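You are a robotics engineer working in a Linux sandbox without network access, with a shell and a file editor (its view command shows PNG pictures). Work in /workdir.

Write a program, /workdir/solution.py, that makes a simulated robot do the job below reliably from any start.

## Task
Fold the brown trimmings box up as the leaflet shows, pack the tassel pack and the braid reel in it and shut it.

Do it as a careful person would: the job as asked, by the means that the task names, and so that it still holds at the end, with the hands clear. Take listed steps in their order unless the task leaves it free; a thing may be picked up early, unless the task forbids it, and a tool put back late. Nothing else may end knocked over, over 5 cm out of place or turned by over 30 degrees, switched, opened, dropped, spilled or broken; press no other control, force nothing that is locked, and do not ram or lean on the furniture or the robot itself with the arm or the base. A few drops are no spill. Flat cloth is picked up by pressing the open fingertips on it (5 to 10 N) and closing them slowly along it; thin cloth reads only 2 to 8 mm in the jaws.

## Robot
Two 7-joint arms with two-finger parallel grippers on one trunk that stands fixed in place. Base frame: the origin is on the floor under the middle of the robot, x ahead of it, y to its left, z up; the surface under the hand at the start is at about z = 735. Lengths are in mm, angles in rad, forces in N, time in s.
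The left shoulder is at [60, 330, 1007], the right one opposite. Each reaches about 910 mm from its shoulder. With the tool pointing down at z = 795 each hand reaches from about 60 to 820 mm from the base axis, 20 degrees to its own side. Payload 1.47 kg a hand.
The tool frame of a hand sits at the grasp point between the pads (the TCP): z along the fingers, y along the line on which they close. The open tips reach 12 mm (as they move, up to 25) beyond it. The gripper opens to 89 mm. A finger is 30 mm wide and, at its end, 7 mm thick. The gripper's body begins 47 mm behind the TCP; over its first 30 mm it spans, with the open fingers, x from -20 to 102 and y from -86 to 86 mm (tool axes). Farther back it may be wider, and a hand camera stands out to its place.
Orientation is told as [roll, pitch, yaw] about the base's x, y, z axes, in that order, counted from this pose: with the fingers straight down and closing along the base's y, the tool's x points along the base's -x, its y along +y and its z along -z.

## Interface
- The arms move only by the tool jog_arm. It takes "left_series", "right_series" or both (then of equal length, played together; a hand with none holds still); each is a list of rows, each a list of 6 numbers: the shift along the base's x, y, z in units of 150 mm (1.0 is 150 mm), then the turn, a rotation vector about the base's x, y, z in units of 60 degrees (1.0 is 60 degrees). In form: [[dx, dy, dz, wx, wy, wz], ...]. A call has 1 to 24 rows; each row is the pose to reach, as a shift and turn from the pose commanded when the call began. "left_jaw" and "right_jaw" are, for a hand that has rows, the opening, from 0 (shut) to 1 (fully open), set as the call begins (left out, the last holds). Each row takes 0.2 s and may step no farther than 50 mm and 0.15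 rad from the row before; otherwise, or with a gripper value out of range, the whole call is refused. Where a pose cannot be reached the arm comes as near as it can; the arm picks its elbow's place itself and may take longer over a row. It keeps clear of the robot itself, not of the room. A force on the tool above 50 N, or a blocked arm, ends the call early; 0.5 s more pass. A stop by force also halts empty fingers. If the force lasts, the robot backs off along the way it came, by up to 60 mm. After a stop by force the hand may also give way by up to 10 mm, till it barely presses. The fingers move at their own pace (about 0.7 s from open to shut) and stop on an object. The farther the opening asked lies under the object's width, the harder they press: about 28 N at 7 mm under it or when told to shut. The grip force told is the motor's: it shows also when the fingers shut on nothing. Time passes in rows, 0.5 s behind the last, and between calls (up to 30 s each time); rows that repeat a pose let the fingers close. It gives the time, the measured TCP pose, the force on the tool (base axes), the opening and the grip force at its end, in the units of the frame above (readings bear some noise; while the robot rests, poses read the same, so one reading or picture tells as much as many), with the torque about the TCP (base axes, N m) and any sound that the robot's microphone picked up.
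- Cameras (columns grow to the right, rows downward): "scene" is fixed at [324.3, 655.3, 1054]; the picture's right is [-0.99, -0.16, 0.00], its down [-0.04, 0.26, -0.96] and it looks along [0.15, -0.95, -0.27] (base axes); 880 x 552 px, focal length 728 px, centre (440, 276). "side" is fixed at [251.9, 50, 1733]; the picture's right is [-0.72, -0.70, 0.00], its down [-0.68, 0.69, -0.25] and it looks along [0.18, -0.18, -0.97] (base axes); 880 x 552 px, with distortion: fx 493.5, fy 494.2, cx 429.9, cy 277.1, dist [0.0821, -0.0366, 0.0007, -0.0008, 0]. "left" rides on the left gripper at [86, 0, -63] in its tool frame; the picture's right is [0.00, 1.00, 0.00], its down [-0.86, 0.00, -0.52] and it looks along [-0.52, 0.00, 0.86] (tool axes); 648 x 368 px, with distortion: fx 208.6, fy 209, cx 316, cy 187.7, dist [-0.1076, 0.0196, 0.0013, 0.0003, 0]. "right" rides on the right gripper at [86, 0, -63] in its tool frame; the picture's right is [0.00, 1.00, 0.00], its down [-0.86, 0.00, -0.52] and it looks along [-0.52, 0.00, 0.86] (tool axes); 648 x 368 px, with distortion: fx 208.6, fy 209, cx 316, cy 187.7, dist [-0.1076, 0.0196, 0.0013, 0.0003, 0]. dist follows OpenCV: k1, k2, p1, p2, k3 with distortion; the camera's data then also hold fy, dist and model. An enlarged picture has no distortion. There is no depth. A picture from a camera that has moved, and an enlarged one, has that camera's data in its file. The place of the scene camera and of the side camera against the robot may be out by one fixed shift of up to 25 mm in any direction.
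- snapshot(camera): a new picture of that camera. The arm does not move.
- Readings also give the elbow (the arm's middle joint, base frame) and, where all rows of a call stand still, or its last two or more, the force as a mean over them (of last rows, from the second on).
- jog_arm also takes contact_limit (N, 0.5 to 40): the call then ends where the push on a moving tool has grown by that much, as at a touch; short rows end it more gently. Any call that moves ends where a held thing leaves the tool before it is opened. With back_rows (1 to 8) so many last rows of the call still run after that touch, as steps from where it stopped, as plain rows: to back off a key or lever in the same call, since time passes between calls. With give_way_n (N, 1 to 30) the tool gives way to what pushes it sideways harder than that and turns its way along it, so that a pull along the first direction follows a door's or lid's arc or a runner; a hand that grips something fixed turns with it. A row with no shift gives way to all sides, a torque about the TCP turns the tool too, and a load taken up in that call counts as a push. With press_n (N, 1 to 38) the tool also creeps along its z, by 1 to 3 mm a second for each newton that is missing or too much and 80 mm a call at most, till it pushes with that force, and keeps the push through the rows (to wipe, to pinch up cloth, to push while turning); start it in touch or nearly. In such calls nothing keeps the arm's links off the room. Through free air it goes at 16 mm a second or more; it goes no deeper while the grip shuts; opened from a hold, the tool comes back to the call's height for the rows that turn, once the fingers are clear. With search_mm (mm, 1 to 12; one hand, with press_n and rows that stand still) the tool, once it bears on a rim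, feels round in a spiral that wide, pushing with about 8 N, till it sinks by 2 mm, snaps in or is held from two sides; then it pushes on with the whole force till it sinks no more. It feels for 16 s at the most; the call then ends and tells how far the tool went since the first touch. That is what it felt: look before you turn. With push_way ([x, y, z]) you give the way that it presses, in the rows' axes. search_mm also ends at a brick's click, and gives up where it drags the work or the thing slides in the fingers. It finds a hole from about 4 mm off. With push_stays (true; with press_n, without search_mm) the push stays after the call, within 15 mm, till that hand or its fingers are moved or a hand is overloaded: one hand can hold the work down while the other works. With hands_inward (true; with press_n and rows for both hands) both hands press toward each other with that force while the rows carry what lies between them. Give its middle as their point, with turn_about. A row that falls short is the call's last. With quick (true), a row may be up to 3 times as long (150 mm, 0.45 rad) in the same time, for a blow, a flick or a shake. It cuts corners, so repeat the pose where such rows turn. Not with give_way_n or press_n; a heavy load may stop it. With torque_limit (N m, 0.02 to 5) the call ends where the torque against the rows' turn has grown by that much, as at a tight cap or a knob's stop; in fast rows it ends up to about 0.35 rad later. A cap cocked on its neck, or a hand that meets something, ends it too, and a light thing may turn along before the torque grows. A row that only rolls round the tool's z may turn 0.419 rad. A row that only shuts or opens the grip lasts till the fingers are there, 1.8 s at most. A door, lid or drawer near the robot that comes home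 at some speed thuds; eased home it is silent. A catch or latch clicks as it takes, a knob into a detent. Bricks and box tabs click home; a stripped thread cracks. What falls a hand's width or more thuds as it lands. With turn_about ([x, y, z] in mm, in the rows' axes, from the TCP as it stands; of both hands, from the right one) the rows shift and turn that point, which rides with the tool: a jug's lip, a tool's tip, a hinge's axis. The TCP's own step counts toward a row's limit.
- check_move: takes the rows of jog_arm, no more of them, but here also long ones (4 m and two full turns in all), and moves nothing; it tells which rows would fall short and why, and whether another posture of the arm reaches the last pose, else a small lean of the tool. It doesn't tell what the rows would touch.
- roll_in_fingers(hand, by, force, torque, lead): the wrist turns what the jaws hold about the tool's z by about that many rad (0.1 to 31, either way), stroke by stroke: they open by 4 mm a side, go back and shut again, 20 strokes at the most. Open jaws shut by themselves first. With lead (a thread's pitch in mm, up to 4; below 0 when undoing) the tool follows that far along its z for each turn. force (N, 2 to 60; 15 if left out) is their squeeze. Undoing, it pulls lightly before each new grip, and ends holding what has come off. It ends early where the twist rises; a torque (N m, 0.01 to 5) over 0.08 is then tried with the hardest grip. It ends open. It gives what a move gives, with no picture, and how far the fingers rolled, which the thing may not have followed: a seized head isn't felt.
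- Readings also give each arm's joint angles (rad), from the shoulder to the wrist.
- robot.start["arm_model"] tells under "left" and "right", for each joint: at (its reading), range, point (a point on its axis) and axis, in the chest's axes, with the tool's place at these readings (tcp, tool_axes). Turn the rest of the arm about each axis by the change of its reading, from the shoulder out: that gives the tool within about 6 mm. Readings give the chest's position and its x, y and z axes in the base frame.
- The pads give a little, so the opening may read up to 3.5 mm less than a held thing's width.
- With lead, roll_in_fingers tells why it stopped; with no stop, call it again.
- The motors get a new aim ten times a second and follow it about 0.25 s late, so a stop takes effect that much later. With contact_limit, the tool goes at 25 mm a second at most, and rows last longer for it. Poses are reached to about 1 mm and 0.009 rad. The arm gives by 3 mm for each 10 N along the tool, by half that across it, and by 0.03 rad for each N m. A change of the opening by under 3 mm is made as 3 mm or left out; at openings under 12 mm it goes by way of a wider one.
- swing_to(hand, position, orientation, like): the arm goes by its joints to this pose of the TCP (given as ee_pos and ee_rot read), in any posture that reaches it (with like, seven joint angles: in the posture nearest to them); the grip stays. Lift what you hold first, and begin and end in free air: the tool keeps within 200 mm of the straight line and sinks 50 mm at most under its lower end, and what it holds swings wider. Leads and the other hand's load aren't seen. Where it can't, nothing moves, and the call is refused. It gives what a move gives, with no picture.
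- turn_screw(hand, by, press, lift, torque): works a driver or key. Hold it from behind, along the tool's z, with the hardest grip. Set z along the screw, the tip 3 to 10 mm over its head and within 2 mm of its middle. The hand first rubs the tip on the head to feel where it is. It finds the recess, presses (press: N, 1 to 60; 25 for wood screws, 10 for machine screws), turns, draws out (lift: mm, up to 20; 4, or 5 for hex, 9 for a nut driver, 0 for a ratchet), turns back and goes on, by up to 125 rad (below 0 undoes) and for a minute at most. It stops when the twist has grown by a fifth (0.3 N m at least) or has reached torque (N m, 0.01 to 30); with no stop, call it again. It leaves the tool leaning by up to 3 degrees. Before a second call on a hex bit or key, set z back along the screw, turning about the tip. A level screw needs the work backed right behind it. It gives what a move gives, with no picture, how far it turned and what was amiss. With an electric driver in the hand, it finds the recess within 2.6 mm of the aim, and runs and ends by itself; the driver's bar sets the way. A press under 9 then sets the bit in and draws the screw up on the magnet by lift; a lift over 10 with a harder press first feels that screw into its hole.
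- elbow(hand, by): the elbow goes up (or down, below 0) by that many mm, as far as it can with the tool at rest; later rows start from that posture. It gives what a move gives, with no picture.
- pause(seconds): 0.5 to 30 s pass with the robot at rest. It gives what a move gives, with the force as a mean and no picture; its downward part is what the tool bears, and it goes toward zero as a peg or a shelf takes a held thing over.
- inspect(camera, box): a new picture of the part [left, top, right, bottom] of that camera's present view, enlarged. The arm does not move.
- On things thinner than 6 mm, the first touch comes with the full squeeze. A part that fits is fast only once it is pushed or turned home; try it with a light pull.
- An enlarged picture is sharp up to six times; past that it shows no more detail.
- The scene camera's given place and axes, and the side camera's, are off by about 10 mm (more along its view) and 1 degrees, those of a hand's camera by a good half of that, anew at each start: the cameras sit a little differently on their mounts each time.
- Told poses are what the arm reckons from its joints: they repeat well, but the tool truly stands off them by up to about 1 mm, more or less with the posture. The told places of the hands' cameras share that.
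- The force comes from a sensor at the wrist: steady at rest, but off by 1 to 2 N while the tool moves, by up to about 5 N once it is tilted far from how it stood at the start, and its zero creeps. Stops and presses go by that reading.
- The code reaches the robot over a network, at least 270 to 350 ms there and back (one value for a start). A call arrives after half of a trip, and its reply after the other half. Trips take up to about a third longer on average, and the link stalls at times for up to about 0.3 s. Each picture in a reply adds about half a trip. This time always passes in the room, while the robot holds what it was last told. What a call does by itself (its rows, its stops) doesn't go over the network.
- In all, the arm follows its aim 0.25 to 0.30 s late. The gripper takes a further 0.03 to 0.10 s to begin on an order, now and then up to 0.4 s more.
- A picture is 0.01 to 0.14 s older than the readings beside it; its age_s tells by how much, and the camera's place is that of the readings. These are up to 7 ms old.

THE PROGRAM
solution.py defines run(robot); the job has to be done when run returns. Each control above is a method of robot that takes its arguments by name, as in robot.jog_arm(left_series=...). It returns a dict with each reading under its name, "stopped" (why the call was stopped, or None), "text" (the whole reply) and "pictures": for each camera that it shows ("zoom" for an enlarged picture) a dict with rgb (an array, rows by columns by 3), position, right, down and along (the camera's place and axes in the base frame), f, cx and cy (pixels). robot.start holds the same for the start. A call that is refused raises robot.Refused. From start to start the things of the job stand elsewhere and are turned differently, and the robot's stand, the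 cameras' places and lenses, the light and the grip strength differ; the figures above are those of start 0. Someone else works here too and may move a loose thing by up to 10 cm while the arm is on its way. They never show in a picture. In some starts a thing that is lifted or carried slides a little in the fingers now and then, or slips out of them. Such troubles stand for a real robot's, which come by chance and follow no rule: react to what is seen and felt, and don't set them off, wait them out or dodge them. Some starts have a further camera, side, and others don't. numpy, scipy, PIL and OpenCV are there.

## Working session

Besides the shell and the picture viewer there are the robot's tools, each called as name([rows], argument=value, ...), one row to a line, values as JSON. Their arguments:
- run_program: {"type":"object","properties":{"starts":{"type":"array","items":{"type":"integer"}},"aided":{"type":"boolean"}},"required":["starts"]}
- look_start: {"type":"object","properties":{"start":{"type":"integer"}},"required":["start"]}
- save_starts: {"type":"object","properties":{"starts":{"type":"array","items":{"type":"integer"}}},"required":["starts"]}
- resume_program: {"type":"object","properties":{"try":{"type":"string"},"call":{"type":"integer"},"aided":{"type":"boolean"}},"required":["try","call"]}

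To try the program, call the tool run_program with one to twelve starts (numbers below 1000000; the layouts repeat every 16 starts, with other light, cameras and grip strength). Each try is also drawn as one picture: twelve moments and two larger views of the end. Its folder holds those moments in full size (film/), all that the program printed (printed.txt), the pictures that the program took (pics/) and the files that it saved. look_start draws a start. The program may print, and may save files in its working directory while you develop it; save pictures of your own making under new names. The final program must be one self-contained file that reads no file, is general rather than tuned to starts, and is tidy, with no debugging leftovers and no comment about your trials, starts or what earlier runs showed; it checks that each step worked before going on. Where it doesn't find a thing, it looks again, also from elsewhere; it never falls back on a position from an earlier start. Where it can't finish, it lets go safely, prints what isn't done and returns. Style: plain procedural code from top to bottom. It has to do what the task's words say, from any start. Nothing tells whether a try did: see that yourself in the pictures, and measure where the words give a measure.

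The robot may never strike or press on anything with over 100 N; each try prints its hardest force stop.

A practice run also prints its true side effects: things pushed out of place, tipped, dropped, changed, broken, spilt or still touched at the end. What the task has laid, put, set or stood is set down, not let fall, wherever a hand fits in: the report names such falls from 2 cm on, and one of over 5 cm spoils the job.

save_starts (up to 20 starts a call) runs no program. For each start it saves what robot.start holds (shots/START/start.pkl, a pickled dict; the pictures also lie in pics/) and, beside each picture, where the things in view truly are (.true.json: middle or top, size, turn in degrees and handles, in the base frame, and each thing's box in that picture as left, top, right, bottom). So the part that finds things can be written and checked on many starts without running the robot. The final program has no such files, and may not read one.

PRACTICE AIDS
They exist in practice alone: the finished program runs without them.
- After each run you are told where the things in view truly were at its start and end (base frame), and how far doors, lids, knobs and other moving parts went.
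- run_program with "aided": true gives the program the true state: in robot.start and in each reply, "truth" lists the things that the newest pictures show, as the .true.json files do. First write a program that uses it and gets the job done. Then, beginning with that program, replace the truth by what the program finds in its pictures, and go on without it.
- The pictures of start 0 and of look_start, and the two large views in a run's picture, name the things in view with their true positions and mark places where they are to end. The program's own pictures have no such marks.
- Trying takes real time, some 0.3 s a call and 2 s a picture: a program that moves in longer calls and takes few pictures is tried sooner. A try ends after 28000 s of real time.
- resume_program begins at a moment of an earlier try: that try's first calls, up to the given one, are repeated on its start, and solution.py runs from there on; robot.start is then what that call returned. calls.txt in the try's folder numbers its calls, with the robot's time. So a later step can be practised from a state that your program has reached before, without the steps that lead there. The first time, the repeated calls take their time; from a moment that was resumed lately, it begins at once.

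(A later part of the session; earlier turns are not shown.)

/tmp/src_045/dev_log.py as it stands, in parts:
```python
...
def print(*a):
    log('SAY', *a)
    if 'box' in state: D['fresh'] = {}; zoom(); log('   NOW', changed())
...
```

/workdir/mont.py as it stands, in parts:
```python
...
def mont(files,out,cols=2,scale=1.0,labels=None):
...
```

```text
truly, at the start (base frame, mm): brown trimmings box middle [352.0, -225.0, 736.0], turned 173.0 degrees; tassel pack middle [342.0, 115.0, 752.0], turned 160.0 degrees; brown trimmings box inside top [352.0, -226.0, 738.0], turned 173.0 degrees; braid reel middle [383.0, 200.0, 752.0], turned 144.0 degrees; trimmings board middle [361.0, 155.0, 739.0], turned 154.0 degrees; brown trimmings box left side middle [470.0, -240.0, 736.0], turned to -0.0 degrees (shut 90.0, open 0.0); brown trimmings box back wall middle [339.0, -328.0, 736.0], turned to -0.0 degrees (shut 90.0, open 0.0); brown trimmings box inner wall middle [373.0, -60.0, 736.0], turned to -0.0 degrees (shut 90.0, open 0.0); brown trimmings box left back ear middle [457.0, -341.0, 736.0], turned to 0.0 degrees (shut 90.0, open 0.0); brown trimmings box front wall middle [365.0, -121.0, 736.0], turned to -0.0 degrees (shut 90.0, open 0.0); brown trimmings box left front ear middle [483.0, -138.0, 736.0], turned to -0.0 degrees (shut 90.0, open 0.0); brown trimmings box wall top middle [369.0, -91.0, 736.0], turned to -0.0 degrees (shut 90.0, open 0.0); brown trimmings box right side middle [234.0, -210.0, 736.0], turned to -0.0 degrees (shut 90.0, open 0.0); brown trimmings box right back ear middle [221.0, -312.0, 736.0], turned to 0.0 degrees (shut 90.0, open 0.0); brown trimmings box lid middle [327.0, -426.0, 736.0], turned to 0.0 degrees (shut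 90.0, open 0.0); brown trimmings box right front ear middle [247.0, -108.0, 736.0], turned to -0.0 degrees (shut 90.0, open 0.0)
truly, at the end (base frame, mm): brown trimmings box middle [402.0, -206.0, 736.0], turned 180.0 degrees; tassel pack middle [378.0, -244.0, 746.0], turned 180.0 degrees; brown trimmings box inside top [402.0, -207.0, 738.0], turned 180.0 degrees; braid reel middle [429.0, -183.0, 746.0], turned -126.0 degrees; brown trimmings box wall top middle [402.0, -132.0, 792.0], turned to 85.9 degrees (shut 90.0, open 0.0); brown trimmings box right front ear middle [340.0, -132.0, 764.0], turned to 89.6 degrees (shut 90.0, open 0.0); brown trimmings box front wall middle [402.0, -129.0, 764.0], turned to 89.5 degrees (shut 90.0, open 0.0); brown trimmings box inner wall middle [402.0, -136.0, 765.0], turned to 93.4 degrees (shut 90.0, open 0.0); brown trimmings box right lid wing middle [315.0, -210.0, 769.0], turned to 89.6 degrees (shut 90.0, open 0.0); brown trimmings box lid flap middle [402.0, -140.0, 765.0], turned to 86.3 degrees (shut 90.0, open 0.0); brown trimmings box lid middle [402.0, -213.0, 790.0], turned to 93.5 degrees (shut 90.0, open 0.0); brown trimmings box right side middle [310.0, -206.0, 764.0], turned to 89.5 degrees (shut 90.0, open 0.0); brown trimmings box back wall middle [402.0, -283.0, 764.0], turned to 87.8 degrees (shut 90.0, open 0.0); brown trimmings box right back ear middle [340.0, -279.0, 764.0], turned to 89.5 degrees (shut 90.0, open 0.0); brown trimmings box left back ear middle [464.0, -279.0, 764.0], turned to 89.5 degrees (shut 90.0, open 0.0); brown trimmings box left front ear middle [465.0, -132.0, 764.0], turned to 89.6 degrees (shut 90.0, open 0.0)
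truly, parts that move: brown trimmings box left side turns from 90 (shut) to 0 (open) degrees: -0 at the start, -0 to 150.8 on the way, 89.5 at the end; brown trimmings box back wall turns from 90 (shut) to 0 (open) degrees: -0 at the start, -0.1 to 90.4 on the way, 87.8 at the end; brown trimmings box inner wall turns from 90 (shut) to 0 (open) degrees: -0 at the start, -0 to 108 on the way, 93.4 at the end; brown trimmings box left back ear turns from 90 (shut) to 0 (open) degrees: 0 at the start, -44.1 to 136.9 on the way, 89.5 at the end; brown trimmings box front wall turns from 90 (shut) to 0 (open) degrees: -0 at the start, -0 to 90.4 on the way, 89.5 at the end; brown trimmings box left front ear turns from 90 (shut) to 0 (open) degrees: -0 at the start, -44.1 to 146.6 on the way, 89.6 at the end; brown trimmings box wall top turns from 90 (shut) to 0 (open) degrees: -0 at the start, -0 to 95.9 on the way, 85.9 at the end; brown trimmings box right side turns from 90 (shut) to 0 (open) degrees: -0 at the start, -0 to 146.9 on the way, 89.5 at the end
The box is folded, packed and shut.

start 207: the program ran to its end; ended at 788 s after 324 calls; force stops 0; side effects: none; picture: runs/047_start207/film.png
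truly, at the start (base frame, mm): brown trimmings box middle [337.0, -110.0, 736.0], turned -172.0 degrees; tassel pack middle [381.0, 287.0, 752.0], turned 94.0 degrees; brown trimmings box inside top [337.0, -112.0, 738.0], turned -172.0 degrees; braid reel middle [476.0, 284.0, 752.0], turned 78.0 degrees; trimmings board middle [426.0, 286.0, 739.0], turned 88.0 degrees; brown trimmings box left side middle [455.0, -93.0, 736.0], turned to -0.0 degrees (shut 90.0, open 0.0); brown trimmings box front wall middle [322.0, -7.0, 736.0], turned to -0.0 degrees (shut 90.0, open 0.0); brown trimmings box left front ear middle [440.0, 9.0, 736.0], turned to -0.0 degrees (shut 90.0, open 0.0); brown trimmings box wall top middle [317.0, 24.0, 736.0], turned to -0.0 degrees (shut 90.0, open 0.0); brown trimmings box inner wall middle [313.0, 54.0, 736.0], turned to -0.0 degrees (shut 90.0, open 0.0); brown trimmings box back wall middle [352.0, -213.0, 736.0], turned to -0.0 degrees (shut 90.0, open 0.0); brown trimmings box left back ear middle [470.0, -194.0, 736.0], turned to 0.0 degrees (shut 90.0, open 0.0); brown trimmings box right side middle [219.0, -127.0, 736.0], turned to -0.0 degrees (shut 90.0, open 0.0); brown trimmings box right front ear middle [204.0, -26.0, 736.0], turned to -0.0 degrees (shut 90.0, open 0.0); brown trimmings box right back ear middle [234.0, -229.0, 736.0], turned to 0.0 degrees (shut 90.0, open 0.0); brown trimmings box lid middle [367.0, -311.0, 736.0], turned to 0.0 degrees (shut 90.0, open 0.0)
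truly, at the end (base frame, mm): brown trimmings box middle [390.0, -104.0, 736.0], turned -179.0 degrees; tassel pack middle [369.0, -142.0, 746.0], turned 1.0 degrees; brown trimmings box inside top [390.0, -106.0, 738.0], turned -179.0 degrees; braid reel middle [416.0, -79.0, 746.0], turned 169.0 degrees; brown trimmings box wall top middle [388.0, -31.0, 792.0], turned to 85.0 degrees (shut 90.0, open 0.0); brown trimmings box right front ear middle [326.0, -32.0, 764.0], turned to 89.6 degrees (shut 90.0, open 0.0); brown trimmings box front wall middle [388.0, -27.0, 764.0], turned to 89.5 degrees (shut 90.0, open 0.0); brown trimmings box inner wall middle [388.0, -34.0, 765.0], turned to 94.3 degrees (shut 90.0, open 0.0); brown trimmings box right lid wing middle [303.0, -110.0, 769.0], turned to 91.5 degrees (shut 90.0, open 0.0); brown trimmings box lid flap middle [388.0, -39.0, 765.0], turned to 86.2 degrees (shut 90.0, open 0.0); brown trimmings box lid middle [390.0, -111.0, 790.0], turned to 93.6 degrees (shut 90.0, open 0.0); brown trimmings box right side middle [298.0, -106.0, 764.0], turned to 89.5 degrees (shut 90.0, open 0.0); brown trimmings box back wall middle [391.0, -182.0, 764.0], turned to 87.8 degrees (shut 90.0, open 0.0); brown trimmings box right back ear middle [329.0, -179.0, 764.0], turned to 89.5 degrees (shut 90.0, open 0.0); brown trimmings box left front ear middle [451.0, -30.0, 764.0], turned to 89.6 degrees (shut 90.0, open 0.0); brown trimmings box left back ear middle [453.0, -176.0, 764.0], turned to 89.5 degrees (shut 90.0, open 0.0)
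truly, parts that move: brown trimmings box left side turns from 90 (shut) to 0 (open) degrees: -0 at the start, -0 to 148.1 on the way, 88.9 at the end; brown trimmings box front wall turns from 90 (shut) to 0 (open) degrees: -0 at the start, -0 to 90.6 on the way, 89.5 at the end; brown trimmings box left front ear turns from 90 (shut) to 0 (open) degrees: -0 at the start, -33.2 to 143.6 on the way, 89.6 at the end; brown trimmings box wall top turns from 90 (shut) to 0 (open) degrees: -0 at the start, -0 to 96.2 on the way, 85 at the end; brown trimmings box inner wall turns from 90 (shut) to 0 (open) degrees: -0 at the start, -0 to 109.4 on the way, 94.3 at the end; brown trimmings box back wall turns from 90 (shut) to 0 (open) degrees: -0 at the start, -0.1 to 90.4 on the way, 87.8 at the end; brown trimmings box left back ear turns from 90 (shut) to 0 (open) degrees: 0 at the start, -33.1 to 135.4 on the way, 89.5 at the end; brown trimmings box right side turns from 90 (shut) to 0 (open) degrees: -0 at the start, -0 to 147.1 on the way, 89.5 at the end
The box is folded, packed and shut.

start 222: the program ran to its end; ended at 859 s after 357 calls; force stops 0; side effects: none; picture: runs/047_start222/film.png
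truly, at the start (base frame, mm): brown trimmings box middle [532.0, -237.0, 736.0], turned -179.0 degrees; tassel pack middle [514.0, 132.0, 752.0], turned -14.0 degrees; brown trimmings box inside top [532.0, -239.0, 738.0], turned -179.0 degrees; braid reel middle [482.0, 43.0, 752.0], turned -30.0 degrees; brown trimmings box right back ear middle [415.0, -341.0, 736.0], turned to 0.0 degrees (shut 90.0, open 0.0); brown trimmings box back wall middle [534.0, -341.0, 736.0], turned to -0.0 degrees (shut 90.0, open 0.0); brown trimmings box right side middle [413.0, -239.0, 736.0], turned to -0.0 degrees (shut 90.0, open 0.0); brown trimmings box right lid wing middle [427.0, -445.0, 736.0], turned to 0.0 degrees (shut 90.0, open 0.0); brown trimmings box lid middle [535.0, -440.0, 736.0], turned to 0.0 degrees (shut 90.0, open 0.0); trimmings board middle [499.0, 90.0, 739.0], turned -20.0 degrees; brown trimmings box right front ear middle [412.0, -136.0, 736.0], turned to -0.0 degrees (shut 90.0, open 0.0); brown trimmings box left back ear middle [653.0, -338.0, 736.0], turned to 0.0 degrees (shut 90.0, open 0.0); brown trimmings box front wall middle [531.0, -133.0, 736.0], turned to -0.0 degrees (shut 90.0, open 0.0); brown trimmings box lid flap middle [536.0, -535.0, 736.0], turned to 0.0 degrees (shut 90.0, open 0.0); brown trimmings box left lid wing middle [643.0, -442.0, 736.0], turned to 0.0 degrees (shut 90.0, open 0.0); brown trimmings box left side middle [651.0, -235.0, 736.0], turned to -0.0 degrees (shut 90.0, open 0.0)
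truly, at the end (base frame, mm): brown trimmings box middle [516.0, -129.0, 736.0], turned 180.0 degrees; tassel pack middle [492.0, -166.0, 746.0], turned 0.0 degrees; brown trimmings box inside top [516.0, -131.0, 738.0], turned 180.0 degrees; braid reel middle [542.0, -105.0, 746.0], turned 61.0 degrees; brown trimmings box wall top middle [517.0, -56.0, 792.0], turned to 85.8 degrees (shut 90.0, open 0.0); brown trimmings box right lid wing middle [430.0, -133.0, 769.0], turned to 92.1 degrees (shut 90.0, open 0.0); brown trimmings box front wall middle [517.0, -53.0, 764.0], turned to 89.5 degrees (shut 90.0, open 0.0); brown trimmings box inner wall middle [517.0, -60.0, 765.0], turned to 93.5 degrees (shut 90.0, open 0.0); brown trimmings box lid flap middle [517.0, -64.0, 765.0], turned to 86.1 degrees (shut 90.0, open 0.0); brown trimmings box lid middle [516.0, -136.0, 790.0], turned to 93.7 degrees (shut 90.0, open 0.0); brown trimmings box right side middle [425.0, -129.0, 764.0], turned to 89.5 degrees (shut 90.0, open 0.0); brown trimmings box back wall middle [516.0, -207.0, 764.0], turned to 87.8 degrees (shut 90.0, open 0.0); brown trimmings box right back ear middle [454.0, -203.0, 764.0], turned to 89.5 degrees (shut 90.0, open 0.0); brown trimmings box left back ear middle [578.0, -203.0, 764.0], turned to 89.5 degrees (shut 90.0, open 0.0); brown trimmings box left front ear middle [579.0, -56.0, 764.0], turned to 89.6 degrees (shut 90.0, open 0.0); trimmings board middle [499.0, 90.0, 739.0], turned -20.0 degrees
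truly, parts that move: brown trimmings box right back ear turns from 90 (shut) to 0 (open) degrees: 0 at the start, -28.3 to 135.5 on the way, 89.5 at the end; brown trimmings box back wall turns from 90 (shut) to 0 (open) degrees: -0 at the start, -0.1 to 90.4 on the way, 87.8 at the end; brown trimmings box right side turns from 90 (shut) to 0 (open) degrees: -0 at the start, -0 to 147 on the way, 89.5 at the end; brown trimmings box right lid wing turns from 90 (shut) to 0 (open) degrees: 0 at the start, 0 to 157.7 on the way, 92.1 at the end; brown trimmings box lid turns from 90 (shut) to 0 (open) degrees: 0 at the start, -0.5 to 93.7 on the way, 93.7 at the end; brown trimmings box right front ear turns from 90 (shut) to 0 (open) degrees: -0 at the start, -28.4 to 141.8 on the way, 89.6 at the end; brown trimmings box left back ear turns from 90 (shut) to 0 (open) degrees: 0 at the start, -64.9 to 135.9 on the way, 89.5 at the end; brown trimmings box front wall turns from 90 (shut) to 0 (open) degrees: -0 at the start, -0 to 90.5 on the way, 89.5 at the end
The box is folded, packed and shut.

start 214: the program ran to its end; ended at 802 s after 330 calls; force stops 0; side effects: none; picture: runs/047_start214/film.png
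truly, at the start (base frame, mm): brown trimmings box middle [410.0, -179.0, 736.0], turned -146.0 degrees; tassel pack middle [372.0, 194.0, 752.0], turned 124.0 degrees; brown trimmings box inside top [411.0, -181.0, 738.0], turned -146.0 degrees; braid reel middle [456.0, 238.0, 752.0], turned 108.0 degrees; trimmings board middle [412.0, 215.0, 739.0], turned 118.0 degrees; brown trimmings box left front ear middle [451.0, -28.0, 736.0], turned to -0.0 degrees (shut 90.0, open 0.0); brown trimmings box inner wall middle [317.0, -43.0, 736.0], turned to -0.0 degrees (shut 90.0, open 0.0); brown trimmings box wall top middle [334.0, -68.0, 736.0], turned to -0.0 degrees (shut 90.0, open 0.0); brown trimmings box back wall middle [469.0, -266.0, 736.0], turned to -0.0 degrees (shut 90.0, open 0.0); brown trimmings box front wall middle [352.0, -93.0, 736.0], turned to -0.0 degrees (shut 90.0, open 0.0); brown trimmings box right side middle [312.0, -246.0, 736.0], turned to -0.0 degrees (shut 90.0, open 0.0); brown trimmings box left side middle [509.0, -112.0, 736.0], turned to -0.0 degrees (shut 90.0, open 0.0); brown trimmings box right back ear middle [370.0, -331.0, 736.0], turned to 0.0 degrees (shut 90.0, open 0.0); brown trimmings box left back ear middle [567.0, -197.0, 736.0], turned to 0.0 degrees (shut 90.0, open 0.0); brown trimmings box right front ear middle [254.0, -162.0, 736.0], turned to -0.0 degrees (shut 90.0, open 0.0); brown trimmings box lid middle [525.0, -347.0, 736.0], turned to 0.0 degrees (shut 90.0, open 0.0)
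truly, at the end (base frame, mm): brown trimmings box middle [434.0, -146.0, 736.0], turned -179.0 degrees; brown trimmings box inside top [434.0, -148.0, 738.0], turned -179.0 degrees; braid reel middle [457.0, -122.0, 746.0], turned -161.0 degrees; brown trimmings box wall top middle [433.0, -73.0, 792.0], turned to 85.5 degrees (shut 90.0, open 0.0); brown trimmings box right front ear middle [370.0, -74.0, 764.0], turned to 89.6 degrees (shut 90.0, open 0.0); brown trimmings box right lid wing middle [348.0, -152.0, 770.0], turned to 93.2 degrees (shut 90.0, open 0.0); brown trimmings box lid flap middle [433.0, -81.0, 767.0], turned to 87.0 degrees (shut 90.0, open 0.0); brown trimmings box front wall middle [433.0, -69.0, 764.0], turned to 89.5 degrees (shut 90.0, open 0.0); brown trimmings box inner wall middle [433.0, -77.0, 765.0], turned to 93.7 degrees (shut 90.0, open 0.0); brown trimmings box lid middle [434.0, -153.0, 791.0], turned to 92.8 degrees (shut 90.0, open 0.0); brown trimmings box right side middle [342.0, -148.0, 764.0], turned to 89.4 degrees (shut 90.0, open 0.0); brown trimmings box back wall middle [435.0, -224.0, 764.0], turned to 87.7 degrees (shut 90.0, open 0.0); brown trimmings box right back ear middle [373.0, -221.0, 764.0], turned to 89.5 degrees (shut 90.0, open 0.0); brown trimmings box left back ear middle [498.0, -219.0, 764.0], turned to 89.5 degrees (shut 90.0, open 0.0); brown trimmings box left front ear middle [495.0, -72.0, 764.0], turned to 89.6 degrees (shut 90.0, open 0.0); brown trimmings box left lid wing middle [521.0, -149.0, 770.0], turned to 91.5 degrees (shut 90.0, open 0.0)
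truly, parts that move: brown trimmings box left front ear turns from 90 (shut) to 0 (open) degrees: -0 at the start, -45.5 to 143.3 on the way, 89.6 at the end; brown trimmings box inner wall turns from 90 (shut) to 0 (open) degrees: -0 at the start, -0 to 109.3 on the way, 93.7 at the end; brown trimmings box wall top turns from 90 (shut) to 0 (open) degrees: -0 at the start, -0 to 97.1 on the way, 85.5 at the end; brown trimmings box back wall turns from 90 (shut) to 0 (open) degrees: -0 at the start, -0.1 to 90.4 on the way, 87.7 at the end; brown trimmings box front wall turns from 90 (shut) to 0 (open) degrees: -0 at the start, -0 to 90.5 on the way, 89.5 at the end; brown trimmings box right side turns from 90 (shut) to 0 (open) degrees: -0 at the start, -0 to 147.1 on the way, 89.4 at the end; brown trimmings box left side turns from 90 (shut) to 0 (open) degrees: -0 at the start, -0 to 151.2 on the way, 89 at the end; brown trimmings box right back ear turns from 90 (shut) to 0 (open) degrees: 0 at the start, -28.4 to 135.9 on the way, 89.5 at the end
The box is folded, packed and shut.

start 200: the program ran to its end; ended at 748 s after 321 calls; force stops 0; side effects: none; picture: runs/047_start200/film.png
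truly, at the start (base frame, mm): brown trimmings box middle [360.0, -148.0, 736.0], turned 176.0 degrees; tassel pack middle [472.0, 211.0, 752.0], turned -116.0 degrees; brown trimmings box inside top [360.0, -150.0, 738.0], turned 176.0 degrees; braid reel middle [391.0, 262.0, 752.0], turned -132.0 degrees; trimmings board middle [434.0, 235.0, 739.0], turned -122.0 degrees; brown trimmings box back wall middle [353.0, -252.0, 736.0], turned to -0.0 degrees (shut 90.0, open 0.0); brown trimmings box left back ear middle [472.0, -259.0, 736.0], turned to 0.0 degrees (shut 90.0, open 0.0); brown trimmings box left side middle [479.0, -157.0, 736.0], turned to -0.0 degrees (shut 90.0, open 0.0); brown trimmings box inner wall middle [372.0, 17.0, 736.0], turned to -0.0 degrees (shut 90.0, open 0.0); brown trimmings box lid middle [346.0, -351.0, 736.0], turned to 0.0 degrees (shut 90.0, open 0.0); brown trimmings box left lid wing middle [454.0, -362.0, 736.0], turned to 0.0 degrees (shut 90.0, open 0.0); brown trimmings box front wall middle [368.0, -44.0, 736.0], turned to -0.0 degrees (shut 90.0, open 0.0); brown trimmings box left front ear middle [486.0, -54.0, 736.0], turned to -0.0 degrees (shut 90.0, open 0.0); brown trimmings box right back ear middle [235.0, -242.0, 736.0], turned to 0.0 degrees (shut 90.0, open 0.0); brown trimmings box right side middle [242.0, -140.0, 736.0], turned to -0.0 degrees (shut 90.0, open 0.0); brown trimmings box wall top middle [370.0, -13.0, 736.0], turned to -0.0 degrees (shut 90.0, open 0.0)
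truly, at the end (base frame, mm): brown trimmings box middle [403.0, -135.0, 736.0], turned -179.0 degrees; tassel pack middle [380.0, -173.0, 746.0], turned -180.0 degrees; brown trimmings box inside top [403.0, -137.0, 738.0], turned -179.0 degrees; braid reel middle [430.0, -112.0, 746.0], turned -42.0 degrees; brown trimmings box wall top middle [402.0, -62.0, 792.0], turned to 85.0 degrees (shut 90.0, open 0.0); brown trimmings box right front ear middle [340.0, -63.0, 764.0], turned to 89.6 degrees (shut 90.0, open 0.0); brown trimmings box front wall middle [402.0, -59.0, 764.0], turned to 89.5 degrees (shut 90.0, open 0.0); brown trimmings box inner wall middle [402.0, -66.0, 765.0], turned to 94.2 degrees (shut 90.0, open 0.0); brown trimmings box lid flap middle [402.0, -70.0, 764.0], turned to 85.9 degrees (shut 90.0, open 0.0); brown trimmings box right lid wing middle [316.0, -141.0, 768.0], turned to 89.3 degrees (shut 90.0, open 0.0); brown trimmings box lid middle [403.0, -143.0, 789.0], turned to 93.9 degrees (shut 90.0, open 0.0); brown trimmings box right side middle [312.0, -137.0, 764.0], turned to 89.6 degrees (shut 90.0, open 0.0); brown trimmings box back wall middle [404.0, -213.0, 764.0], turned to 87.8 degrees (shut 90.0, open 0.0); brown trimmings box right back ear middle [342.0, -210.0, 764.0], turned to 89.6 degrees (shut 90.0, open 0.0); brown trimmings box left front ear middle [465.0, -61.0, 764.0], turned to 89.6 degrees (shut 90.0, open 0.0); brown trimmings box left back ear middle [467.0, -208.0, 764.0], turned to 89.5 degrees (shut 90.0, open 0.0)
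truly, parts that move: brown trimmings box back wall turns from 90 (shut) to 0 (open) degrees: -0 at the start, -0.1 to 90.4 on the way, 87.8 at the end; brown trimmings box left back ear turns from 90 (shut) to 0 (open) degrees: 0 at the start, -33.2 to 137.1 on the way, 89.5 at the end; brown trimmings box left side turns from 90 (shut) to 0 (open) degrees: -0 at the start, -0 to 148.2 on the way, 88.9 at the end; brown trimmings box inner wall turns from 90 (shut) to 0 (open) degrees: -0 at the start, -0 to 109.4 on the way, 94.2 at the end; brown trimmings box lid turns from 90 (shut) to 0 (open) degrees: 0 at the start, -0.5 to 93.9 on the way, 93.9 at the end; brown trimmings box left lid wing turns from 90 (shut) to 0 (open) degrees: 0 at the start, 0 to 154.1 on the way, 89.7 at the end; brown trimmings box front wall turns from 90 (shut) to 0 (open) degrees: -0 at the start, -0 to 90.7 on the way, 89.5 at the end; brown trimmings box left front ear turns from 90 (shut) to 0 (open) degrees: -0 at the start, -33.3 to 144 on the way, 89.6 at the end
The box is folded, packed and shut.

start 203: the program ran to its end; ended at 773 s after 331 calls; force stops 0; side effects: none; picture: runs/047_start203/film.png
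truly, at the start (base frame, mm): brown trimmings box middle [377.0, -192.0, 736.0], turned 167.0 degrees; tassel pack middle [440.0, 131.0, 752.0], turned 135.0 degrees; brown trimmings box inside top [376.0, -193.0, 738.0], turned 167.0 degrees; braid reel middle [514.0, 191.0, 752.0], turned 119.0 degrees; brown trimmings box left side middle [493.0, -219.0, 736.0], turned to -0.0 degrees (shut 90.0, open 0.0); brown trimmings box back wall middle [353.0, -293.0, 736.0], turned to -0.0 degrees (shut 90.0, open 0.0); brown trimmings box front wall middle [400.0, -90.0, 736.0], turned to -0.0 degrees (shut 90.0, open 0.0); brown trimmings box left back ear middle [469.0, -319.0, 736.0], turned to 0.0 degrees (shut 90.0, open 0.0); brown trimmings box left front ear middle [516.0, -119.0, 736.0], turned to -0.0 degrees (shut 90.0, open 0.0); trimmings board middle [476.0, 159.0, 739.0], turned 129.0 degrees; brown trimmings box wall top middle [408.0, -60.0, 736.0], turned to -0.0 degrees (shut 90.0, open 0.0); brown trimmings box right side middle [261.0, -164.0, 736.0], turned to -0.0 degrees (shut 90.0, open 0.0); brown trimmings box inner wall middle [414.0, -30.0, 736.0], turned to -0.0 degrees (shut 90.0, open 0.0); brown trimmings box right back ear middle [237.0, -264.0, 736.0], turned to 0.0 degrees (shut 90.0, open 0.0); brown trimmings box right front ear middle [284.0, -65.0, 736.0], turned to -0.0 degrees (shut 90.0, open 0.0); brown trimmings box lid middle [330.0, -389.0, 736.0], turned to -0.0 degrees (shut 90.0, open 0.0)
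truly, at the end (base frame, mm): brown trimmings box middle [416.0, -167.0, 736.0], turned -179.0 degrees; tassel pack middle [392.0, -206.0, 746.0], turned -179.0 degrees; brown trimmings box inside top [416.0, -169.0, 738.0], turned -179.0 degrees; braid reel middle [442.0, -143.0, 746.0], turned -151.0 degrees; brown trimmings box wall top middle [416.0, -94.0, 792.0], turned to 86.0 degrees (shut 90.0, open 0.0); brown trimmings box right front ear middle [353.0, -94.0, 764.0], turned to 89.6 degrees (shut 90.0, open 0.0); brown trimmings box right lid wing middle [330.0, -172.0, 769.0], turned to 92.4 degrees (shut 90.0, open 0.0); brown trimmings box front wall middle [415.0, -90.0, 764.0], turned to 89.5 degrees (shut 90.0, open 0.0); brown trimmings box inner wall middle [416.0, -97.0, 765.0], turned to 93.2 degrees (shut 90.0, open 0.0); brown trimmings box lid flap middle [416.0, -102.0, 765.0], turned to 86.2 degrees (shut 90.0, open 0.0); brown trimmings box lid middle [416.0, -174.0, 790.0], turned to 93.6 degrees (shut 90.0, open 0.0); brown trimmings box right side middle [324.0, -168.0, 764.0], turned to 89.5 degrees (shut 90.0, open 0.0); brown trimmings box back wall middle [417.0, -245.0, 764.0], turned to 87.8 degrees (shut 90.0, open 0.0); brown trimmings box right back ear middle [354.0, -241.0, 764.0], turned to 89.5 degrees (shut 90.0, open 0.0); brown trimmings box left front ear middle [478.0, -93.0, 764.0], turned to 89.6 degrees (shut 90.0, open 0.0); brown trimmings box left back ear middle [479.0, -240.0, 764.0], turned to 89.5 degrees (shut 90.0, open 0.0)
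truly, parts that move: brown trimmings box left side turns from 90 (shut) to 0 (open) degrees: -0 at the start, -0 to 148.6 on the way, 89 at the end; brown trimmings box back wall turns from 90 (shut) to 0 (open) degrees: -0 at the start, -0.1 to 90.4 on the way, 87.8 at the end; brown trimmings box front wall turns from 90 (shut) to 0 (open) degrees: -0 at the start, -0 to 90.8 on the way, 89.5 at the end; brown trimmings box left back ear turns from 90 (shut) to 0 (open) degrees: 0 at the start, -35.3 to 137.4 on the way, 89.5 at the end; brown trimmings box left front ear turns from 90 (shut) to 0 (open) degrees: -0 at the start, -35.4 to 142.1 on the way, 89.6 at the end; brown trimmings box wall top turns from 90 (shut) to 0 (open) degrees: -0 at the start, -0 to 96.5 on the way, 86 at the end; brown trimmings box right side turns from 90 (shut) to 0 (open) degrees: -0 at the start, -0 to 146.9 on the way, 89.5 at the end; brown trimmings box inner wall turns from 90 (shut) to 0 (open) degrees: -0 at the start, -0 to 109.2 on the way, 93.2 at the end
The box is folded, packed and shut.

start 215: the program ran to its end; ended at 756 s after 314 calls; force stops 0; side effects: none; picture: runs/047_start215/film.png
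truly, at the start (base frame, mm): brown trimmings box middle [475.0, -208.0, 736.0], turned -169.0 degrees; tassel pack middle [471.0, 204.0, 752.0], turned -91.0 degrees; brown trimmings box inside top [475.0, -209.0, 738.0], turned -169.0 degrees; braid reel middle [377.0, 216.0, 752.0], turned -107.0 degrees; brown trimmings box back wall middle [494.0, -310.0, 736.0], turned to -0.0 degrees (shut 90.0, open 0.0); trimmings board middle [426.0, 210.0, 739.0], turned -97.0 degrees; brown trimmings box left back ear middle [611.0, -287.0, 736.0], turned to 0.0 degrees (shut 90.0, open 0.0); brown trimmings box left side middle [592.0, -186.0, 736.0], turned to -0.0 degrees (shut 90.0, open 0.0); brown trimmings box right back ear middle [377.0, -330.0, 736.0], turned to 0.0 degrees (shut 90.0, open 0.0); brown trimmings box right side middle [358.0, -229.0, 736.0], turned to -0.0 degrees (shut 90.0, open 0.0); brown trimmings box lid middle [512.0, -407.0, 736.0], turned to 0.0 degrees (shut 90.0, open 0.0); brown trimmings box front wall middle [456.0, -105.0, 736.0], turned to -0.0 degrees (shut 90.0, open 0.0); brown trimmings box inner wall middle [445.0, -45.0, 736.0], turned to -0.0 degrees (shut 90.0, open 0.0); brown trimmings box left lid wing middle [619.0, -391.0, 736.0], turned to 0.0 degrees (shut 90.0, open 0.0); brown trimmings box right lid wing middle [406.0, -431.0, 736.0], turned to 0.0 degrees (shut 90.0, open 0.0); brown trimmings box left front ear middle [573.0, -85.0, 736.0], turned to -0.0 degrees (shut 90.0, open 0.0)
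truly, at the end (base frame, mm): brown trimmings box middle [475.0, -117.0, 736.0], turned -179.0 degrees; tassel pack middle [452.0, -155.0, 746.0], turned -179.0 degrees; brown trimmings box inside top [475.0, -119.0, 738.0], turned -179.0 degrees; braid reel middle [502.0, -95.0, 746.0], turned -16.0 degrees; brown trimmings box wall top middle [474.0, -44.0, 792.0], turned to 84.5 degrees (shut 90.0, open 0.0); brown trimmings box right front ear middle [411.0, -45.0, 764.0], turned to 89.6 degrees (shut 90.0, open 0.0); brown trimmings box front wall middle [474.0, -40.0, 764.0], turned to 89.5 degrees (shut 90.0, open 0.0); brown trimmings box inner wall middle [474.0, -47.0, 765.0], turned to 94.7 degrees (shut 90.0, open 0.0); brown trimmings box lid flap middle [474.0, -52.0, 766.0], turned to 86.4 degrees (shut 90.0, open 0.0); brown trimmings box right lid wing middle [389.0, -123.0, 769.0], turned to 92.2 degrees (shut 90.0, open 0.0); brown trimmings box lid middle [475.0, -124.0, 790.0], turned to 93.4 degrees (shut 90.0, open 0.0); brown trimmings box right side middle [383.0, -119.0, 764.0], turned to 89.5 degrees (shut 90.0, open 0.0); brown trimmings box back wall middle [477.0, -195.0, 764.0], turned to 87.8 degrees (shut 90.0, open 0.0); brown trimmings box right back ear middle [414.0, -192.0, 764.0], turned to 89.5 degrees (shut 90.0, open 0.0); brown trimmings box left front ear middle [536.0, -43.0, 764.0], turned to 89.6 degrees (shut 90.0, open 0.0); brown trimmings box left back ear middle [539.0, -189.0, 764.0], turned to 89.5 degrees (shut 90.0, open 0.0)
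truly, parts that move: brown trimmings box back wall turns from 90 (shut) to 0 (open) degrees: -0 at the start, -0.2 to 90.4 on the way, 87.8 at the end; brown trimmings box left back ear turns from 90 (shut) to 0 (open) degrees: 0 at the start, -39.9 to 135.7 on the way, 89.5 at the end; brown trimmings box left side turns from 90 (shut) to 0 (open) degrees: -0 at the start, -0 to 149.8 on the way, 89.5 at the end; brown trimmings box right back ear turns from 90 (shut) to 0 (open) degrees: 0 at the start, -37.2 to 133.4 on the way, 89.5 at the end; brown trimmings box right side turns from 90 (shut) to 0 (open) degrees: -0 at the start, -0 to 149.1 on the way, 89.5 at the end; brown trimmings box lid turns from 90 (shut) to 0 (open) degrees: 0 at the start, -0.3 to 93.4 on the way, 93.4 at the end; brown trimmings box front wall turns from 90 (shut) to 0 (open) degrees: -0 at the start, -0 to 90.5 on the way, 89.5 at the end; brown trimmings box inner wall turns from 90 (shut) to 0 (open) degrees: -0 at the start, -0 to 109.1 on the way, 94.7 at the end
The box is folded, packed and shut.
```

```bash
cd /workdir; cmp solution.py /tmp/solution_047.py && echo same; ls runs | grep ^047; ls runs/047_start200 runs/047_start200/film; cat mont.py; wc -l solution.py
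```

```text
same
047_start200
047_start203
047_start205
047_start206
047_start207
047_start208
047_start209
047_start210
047_start211
047_start214
047_start215
047_start222
runs/047_start200:
calls.txt
film
film.png
pics
printed.txt
solution.py

runs/047_start200/film:
00_0s.png
01_30s.png
02_75s.png
03_97s.png
04_125s.png
05_163s.png
06_234s.png
07_308s.png
08_380s.png
09_470s.png
10_656s.png
11_748s.png
import sys,cv2,numpy as np
def mont(files,out,cols=2,scale=1.0,labels=None):
    ims=[cv2.imread(f) if isinstance(f,str) else f for f in files]
    ims=[cv2.resize(i,None,fx=scale,fy=scale,interpolation=cv2.INTER_AREA if scale<1 else cv2.INTER_CUBIC) for i in ims]
    h=max(i.shape[0] for i in ims); w=max(i.shape[1] for i in ims)
    rows=(len(ims)+cols-1)//cols
    M=np.zeros((rows*h,cols*w,3),np.uint8)
    for k,i in enumerate(ims):
        r,c=divmod(k,cols); M[r*h:r*h+i.shape[0],c*w:c*w+i.shape[1]]=i
        l=labels[k] if labels else (files[k].split('/')[-1] if isinstance(files[k],str) else str(k))
        cv2.putText(M,l,(c*w+4,r*h+14),0,0.45,(0,0,0),3);cv2.putText(M,l,(c*w+4,r*h+14),0,0.45,(0,255,255),1)
    cv2.imwrite(out,M)
if __name__=='__main__':
    mont(sys.argv[4:],sys.argv[1],int(sys.argv[2]),float(sys.argv[3]))
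1257 solution.py
```

```bash
cd /workdir; python3 -c "
import glob
from mont import mont
ds=sorted(glob.glob('runs/047_start*'))
L=[d.split('start')[1] for d in ds]
mont([sorted(glob.glob(d+'/film/*.png'))[-1] for d in ds],'/tmp/end47.png',3,0.7,L)
mont([sorted(glob.glob(d+'/pics/*left.png'))[-2] for d in ds],'/tmp/in47.png',3,1.0,L)
mont([sorted(glob.glob(d+'/pics/*left.png'))[-1] for d in ds],'/tmp/last47.png',3,1.0,L)
import cv2
for f in ['end47','in47','last47']: print(cv2.imread('/tmp/'+f+'.png').shape)
"
```

```text
(1120, 1344, 3)
(1472, 1944, 3)
(1472, 1944, 3)
```

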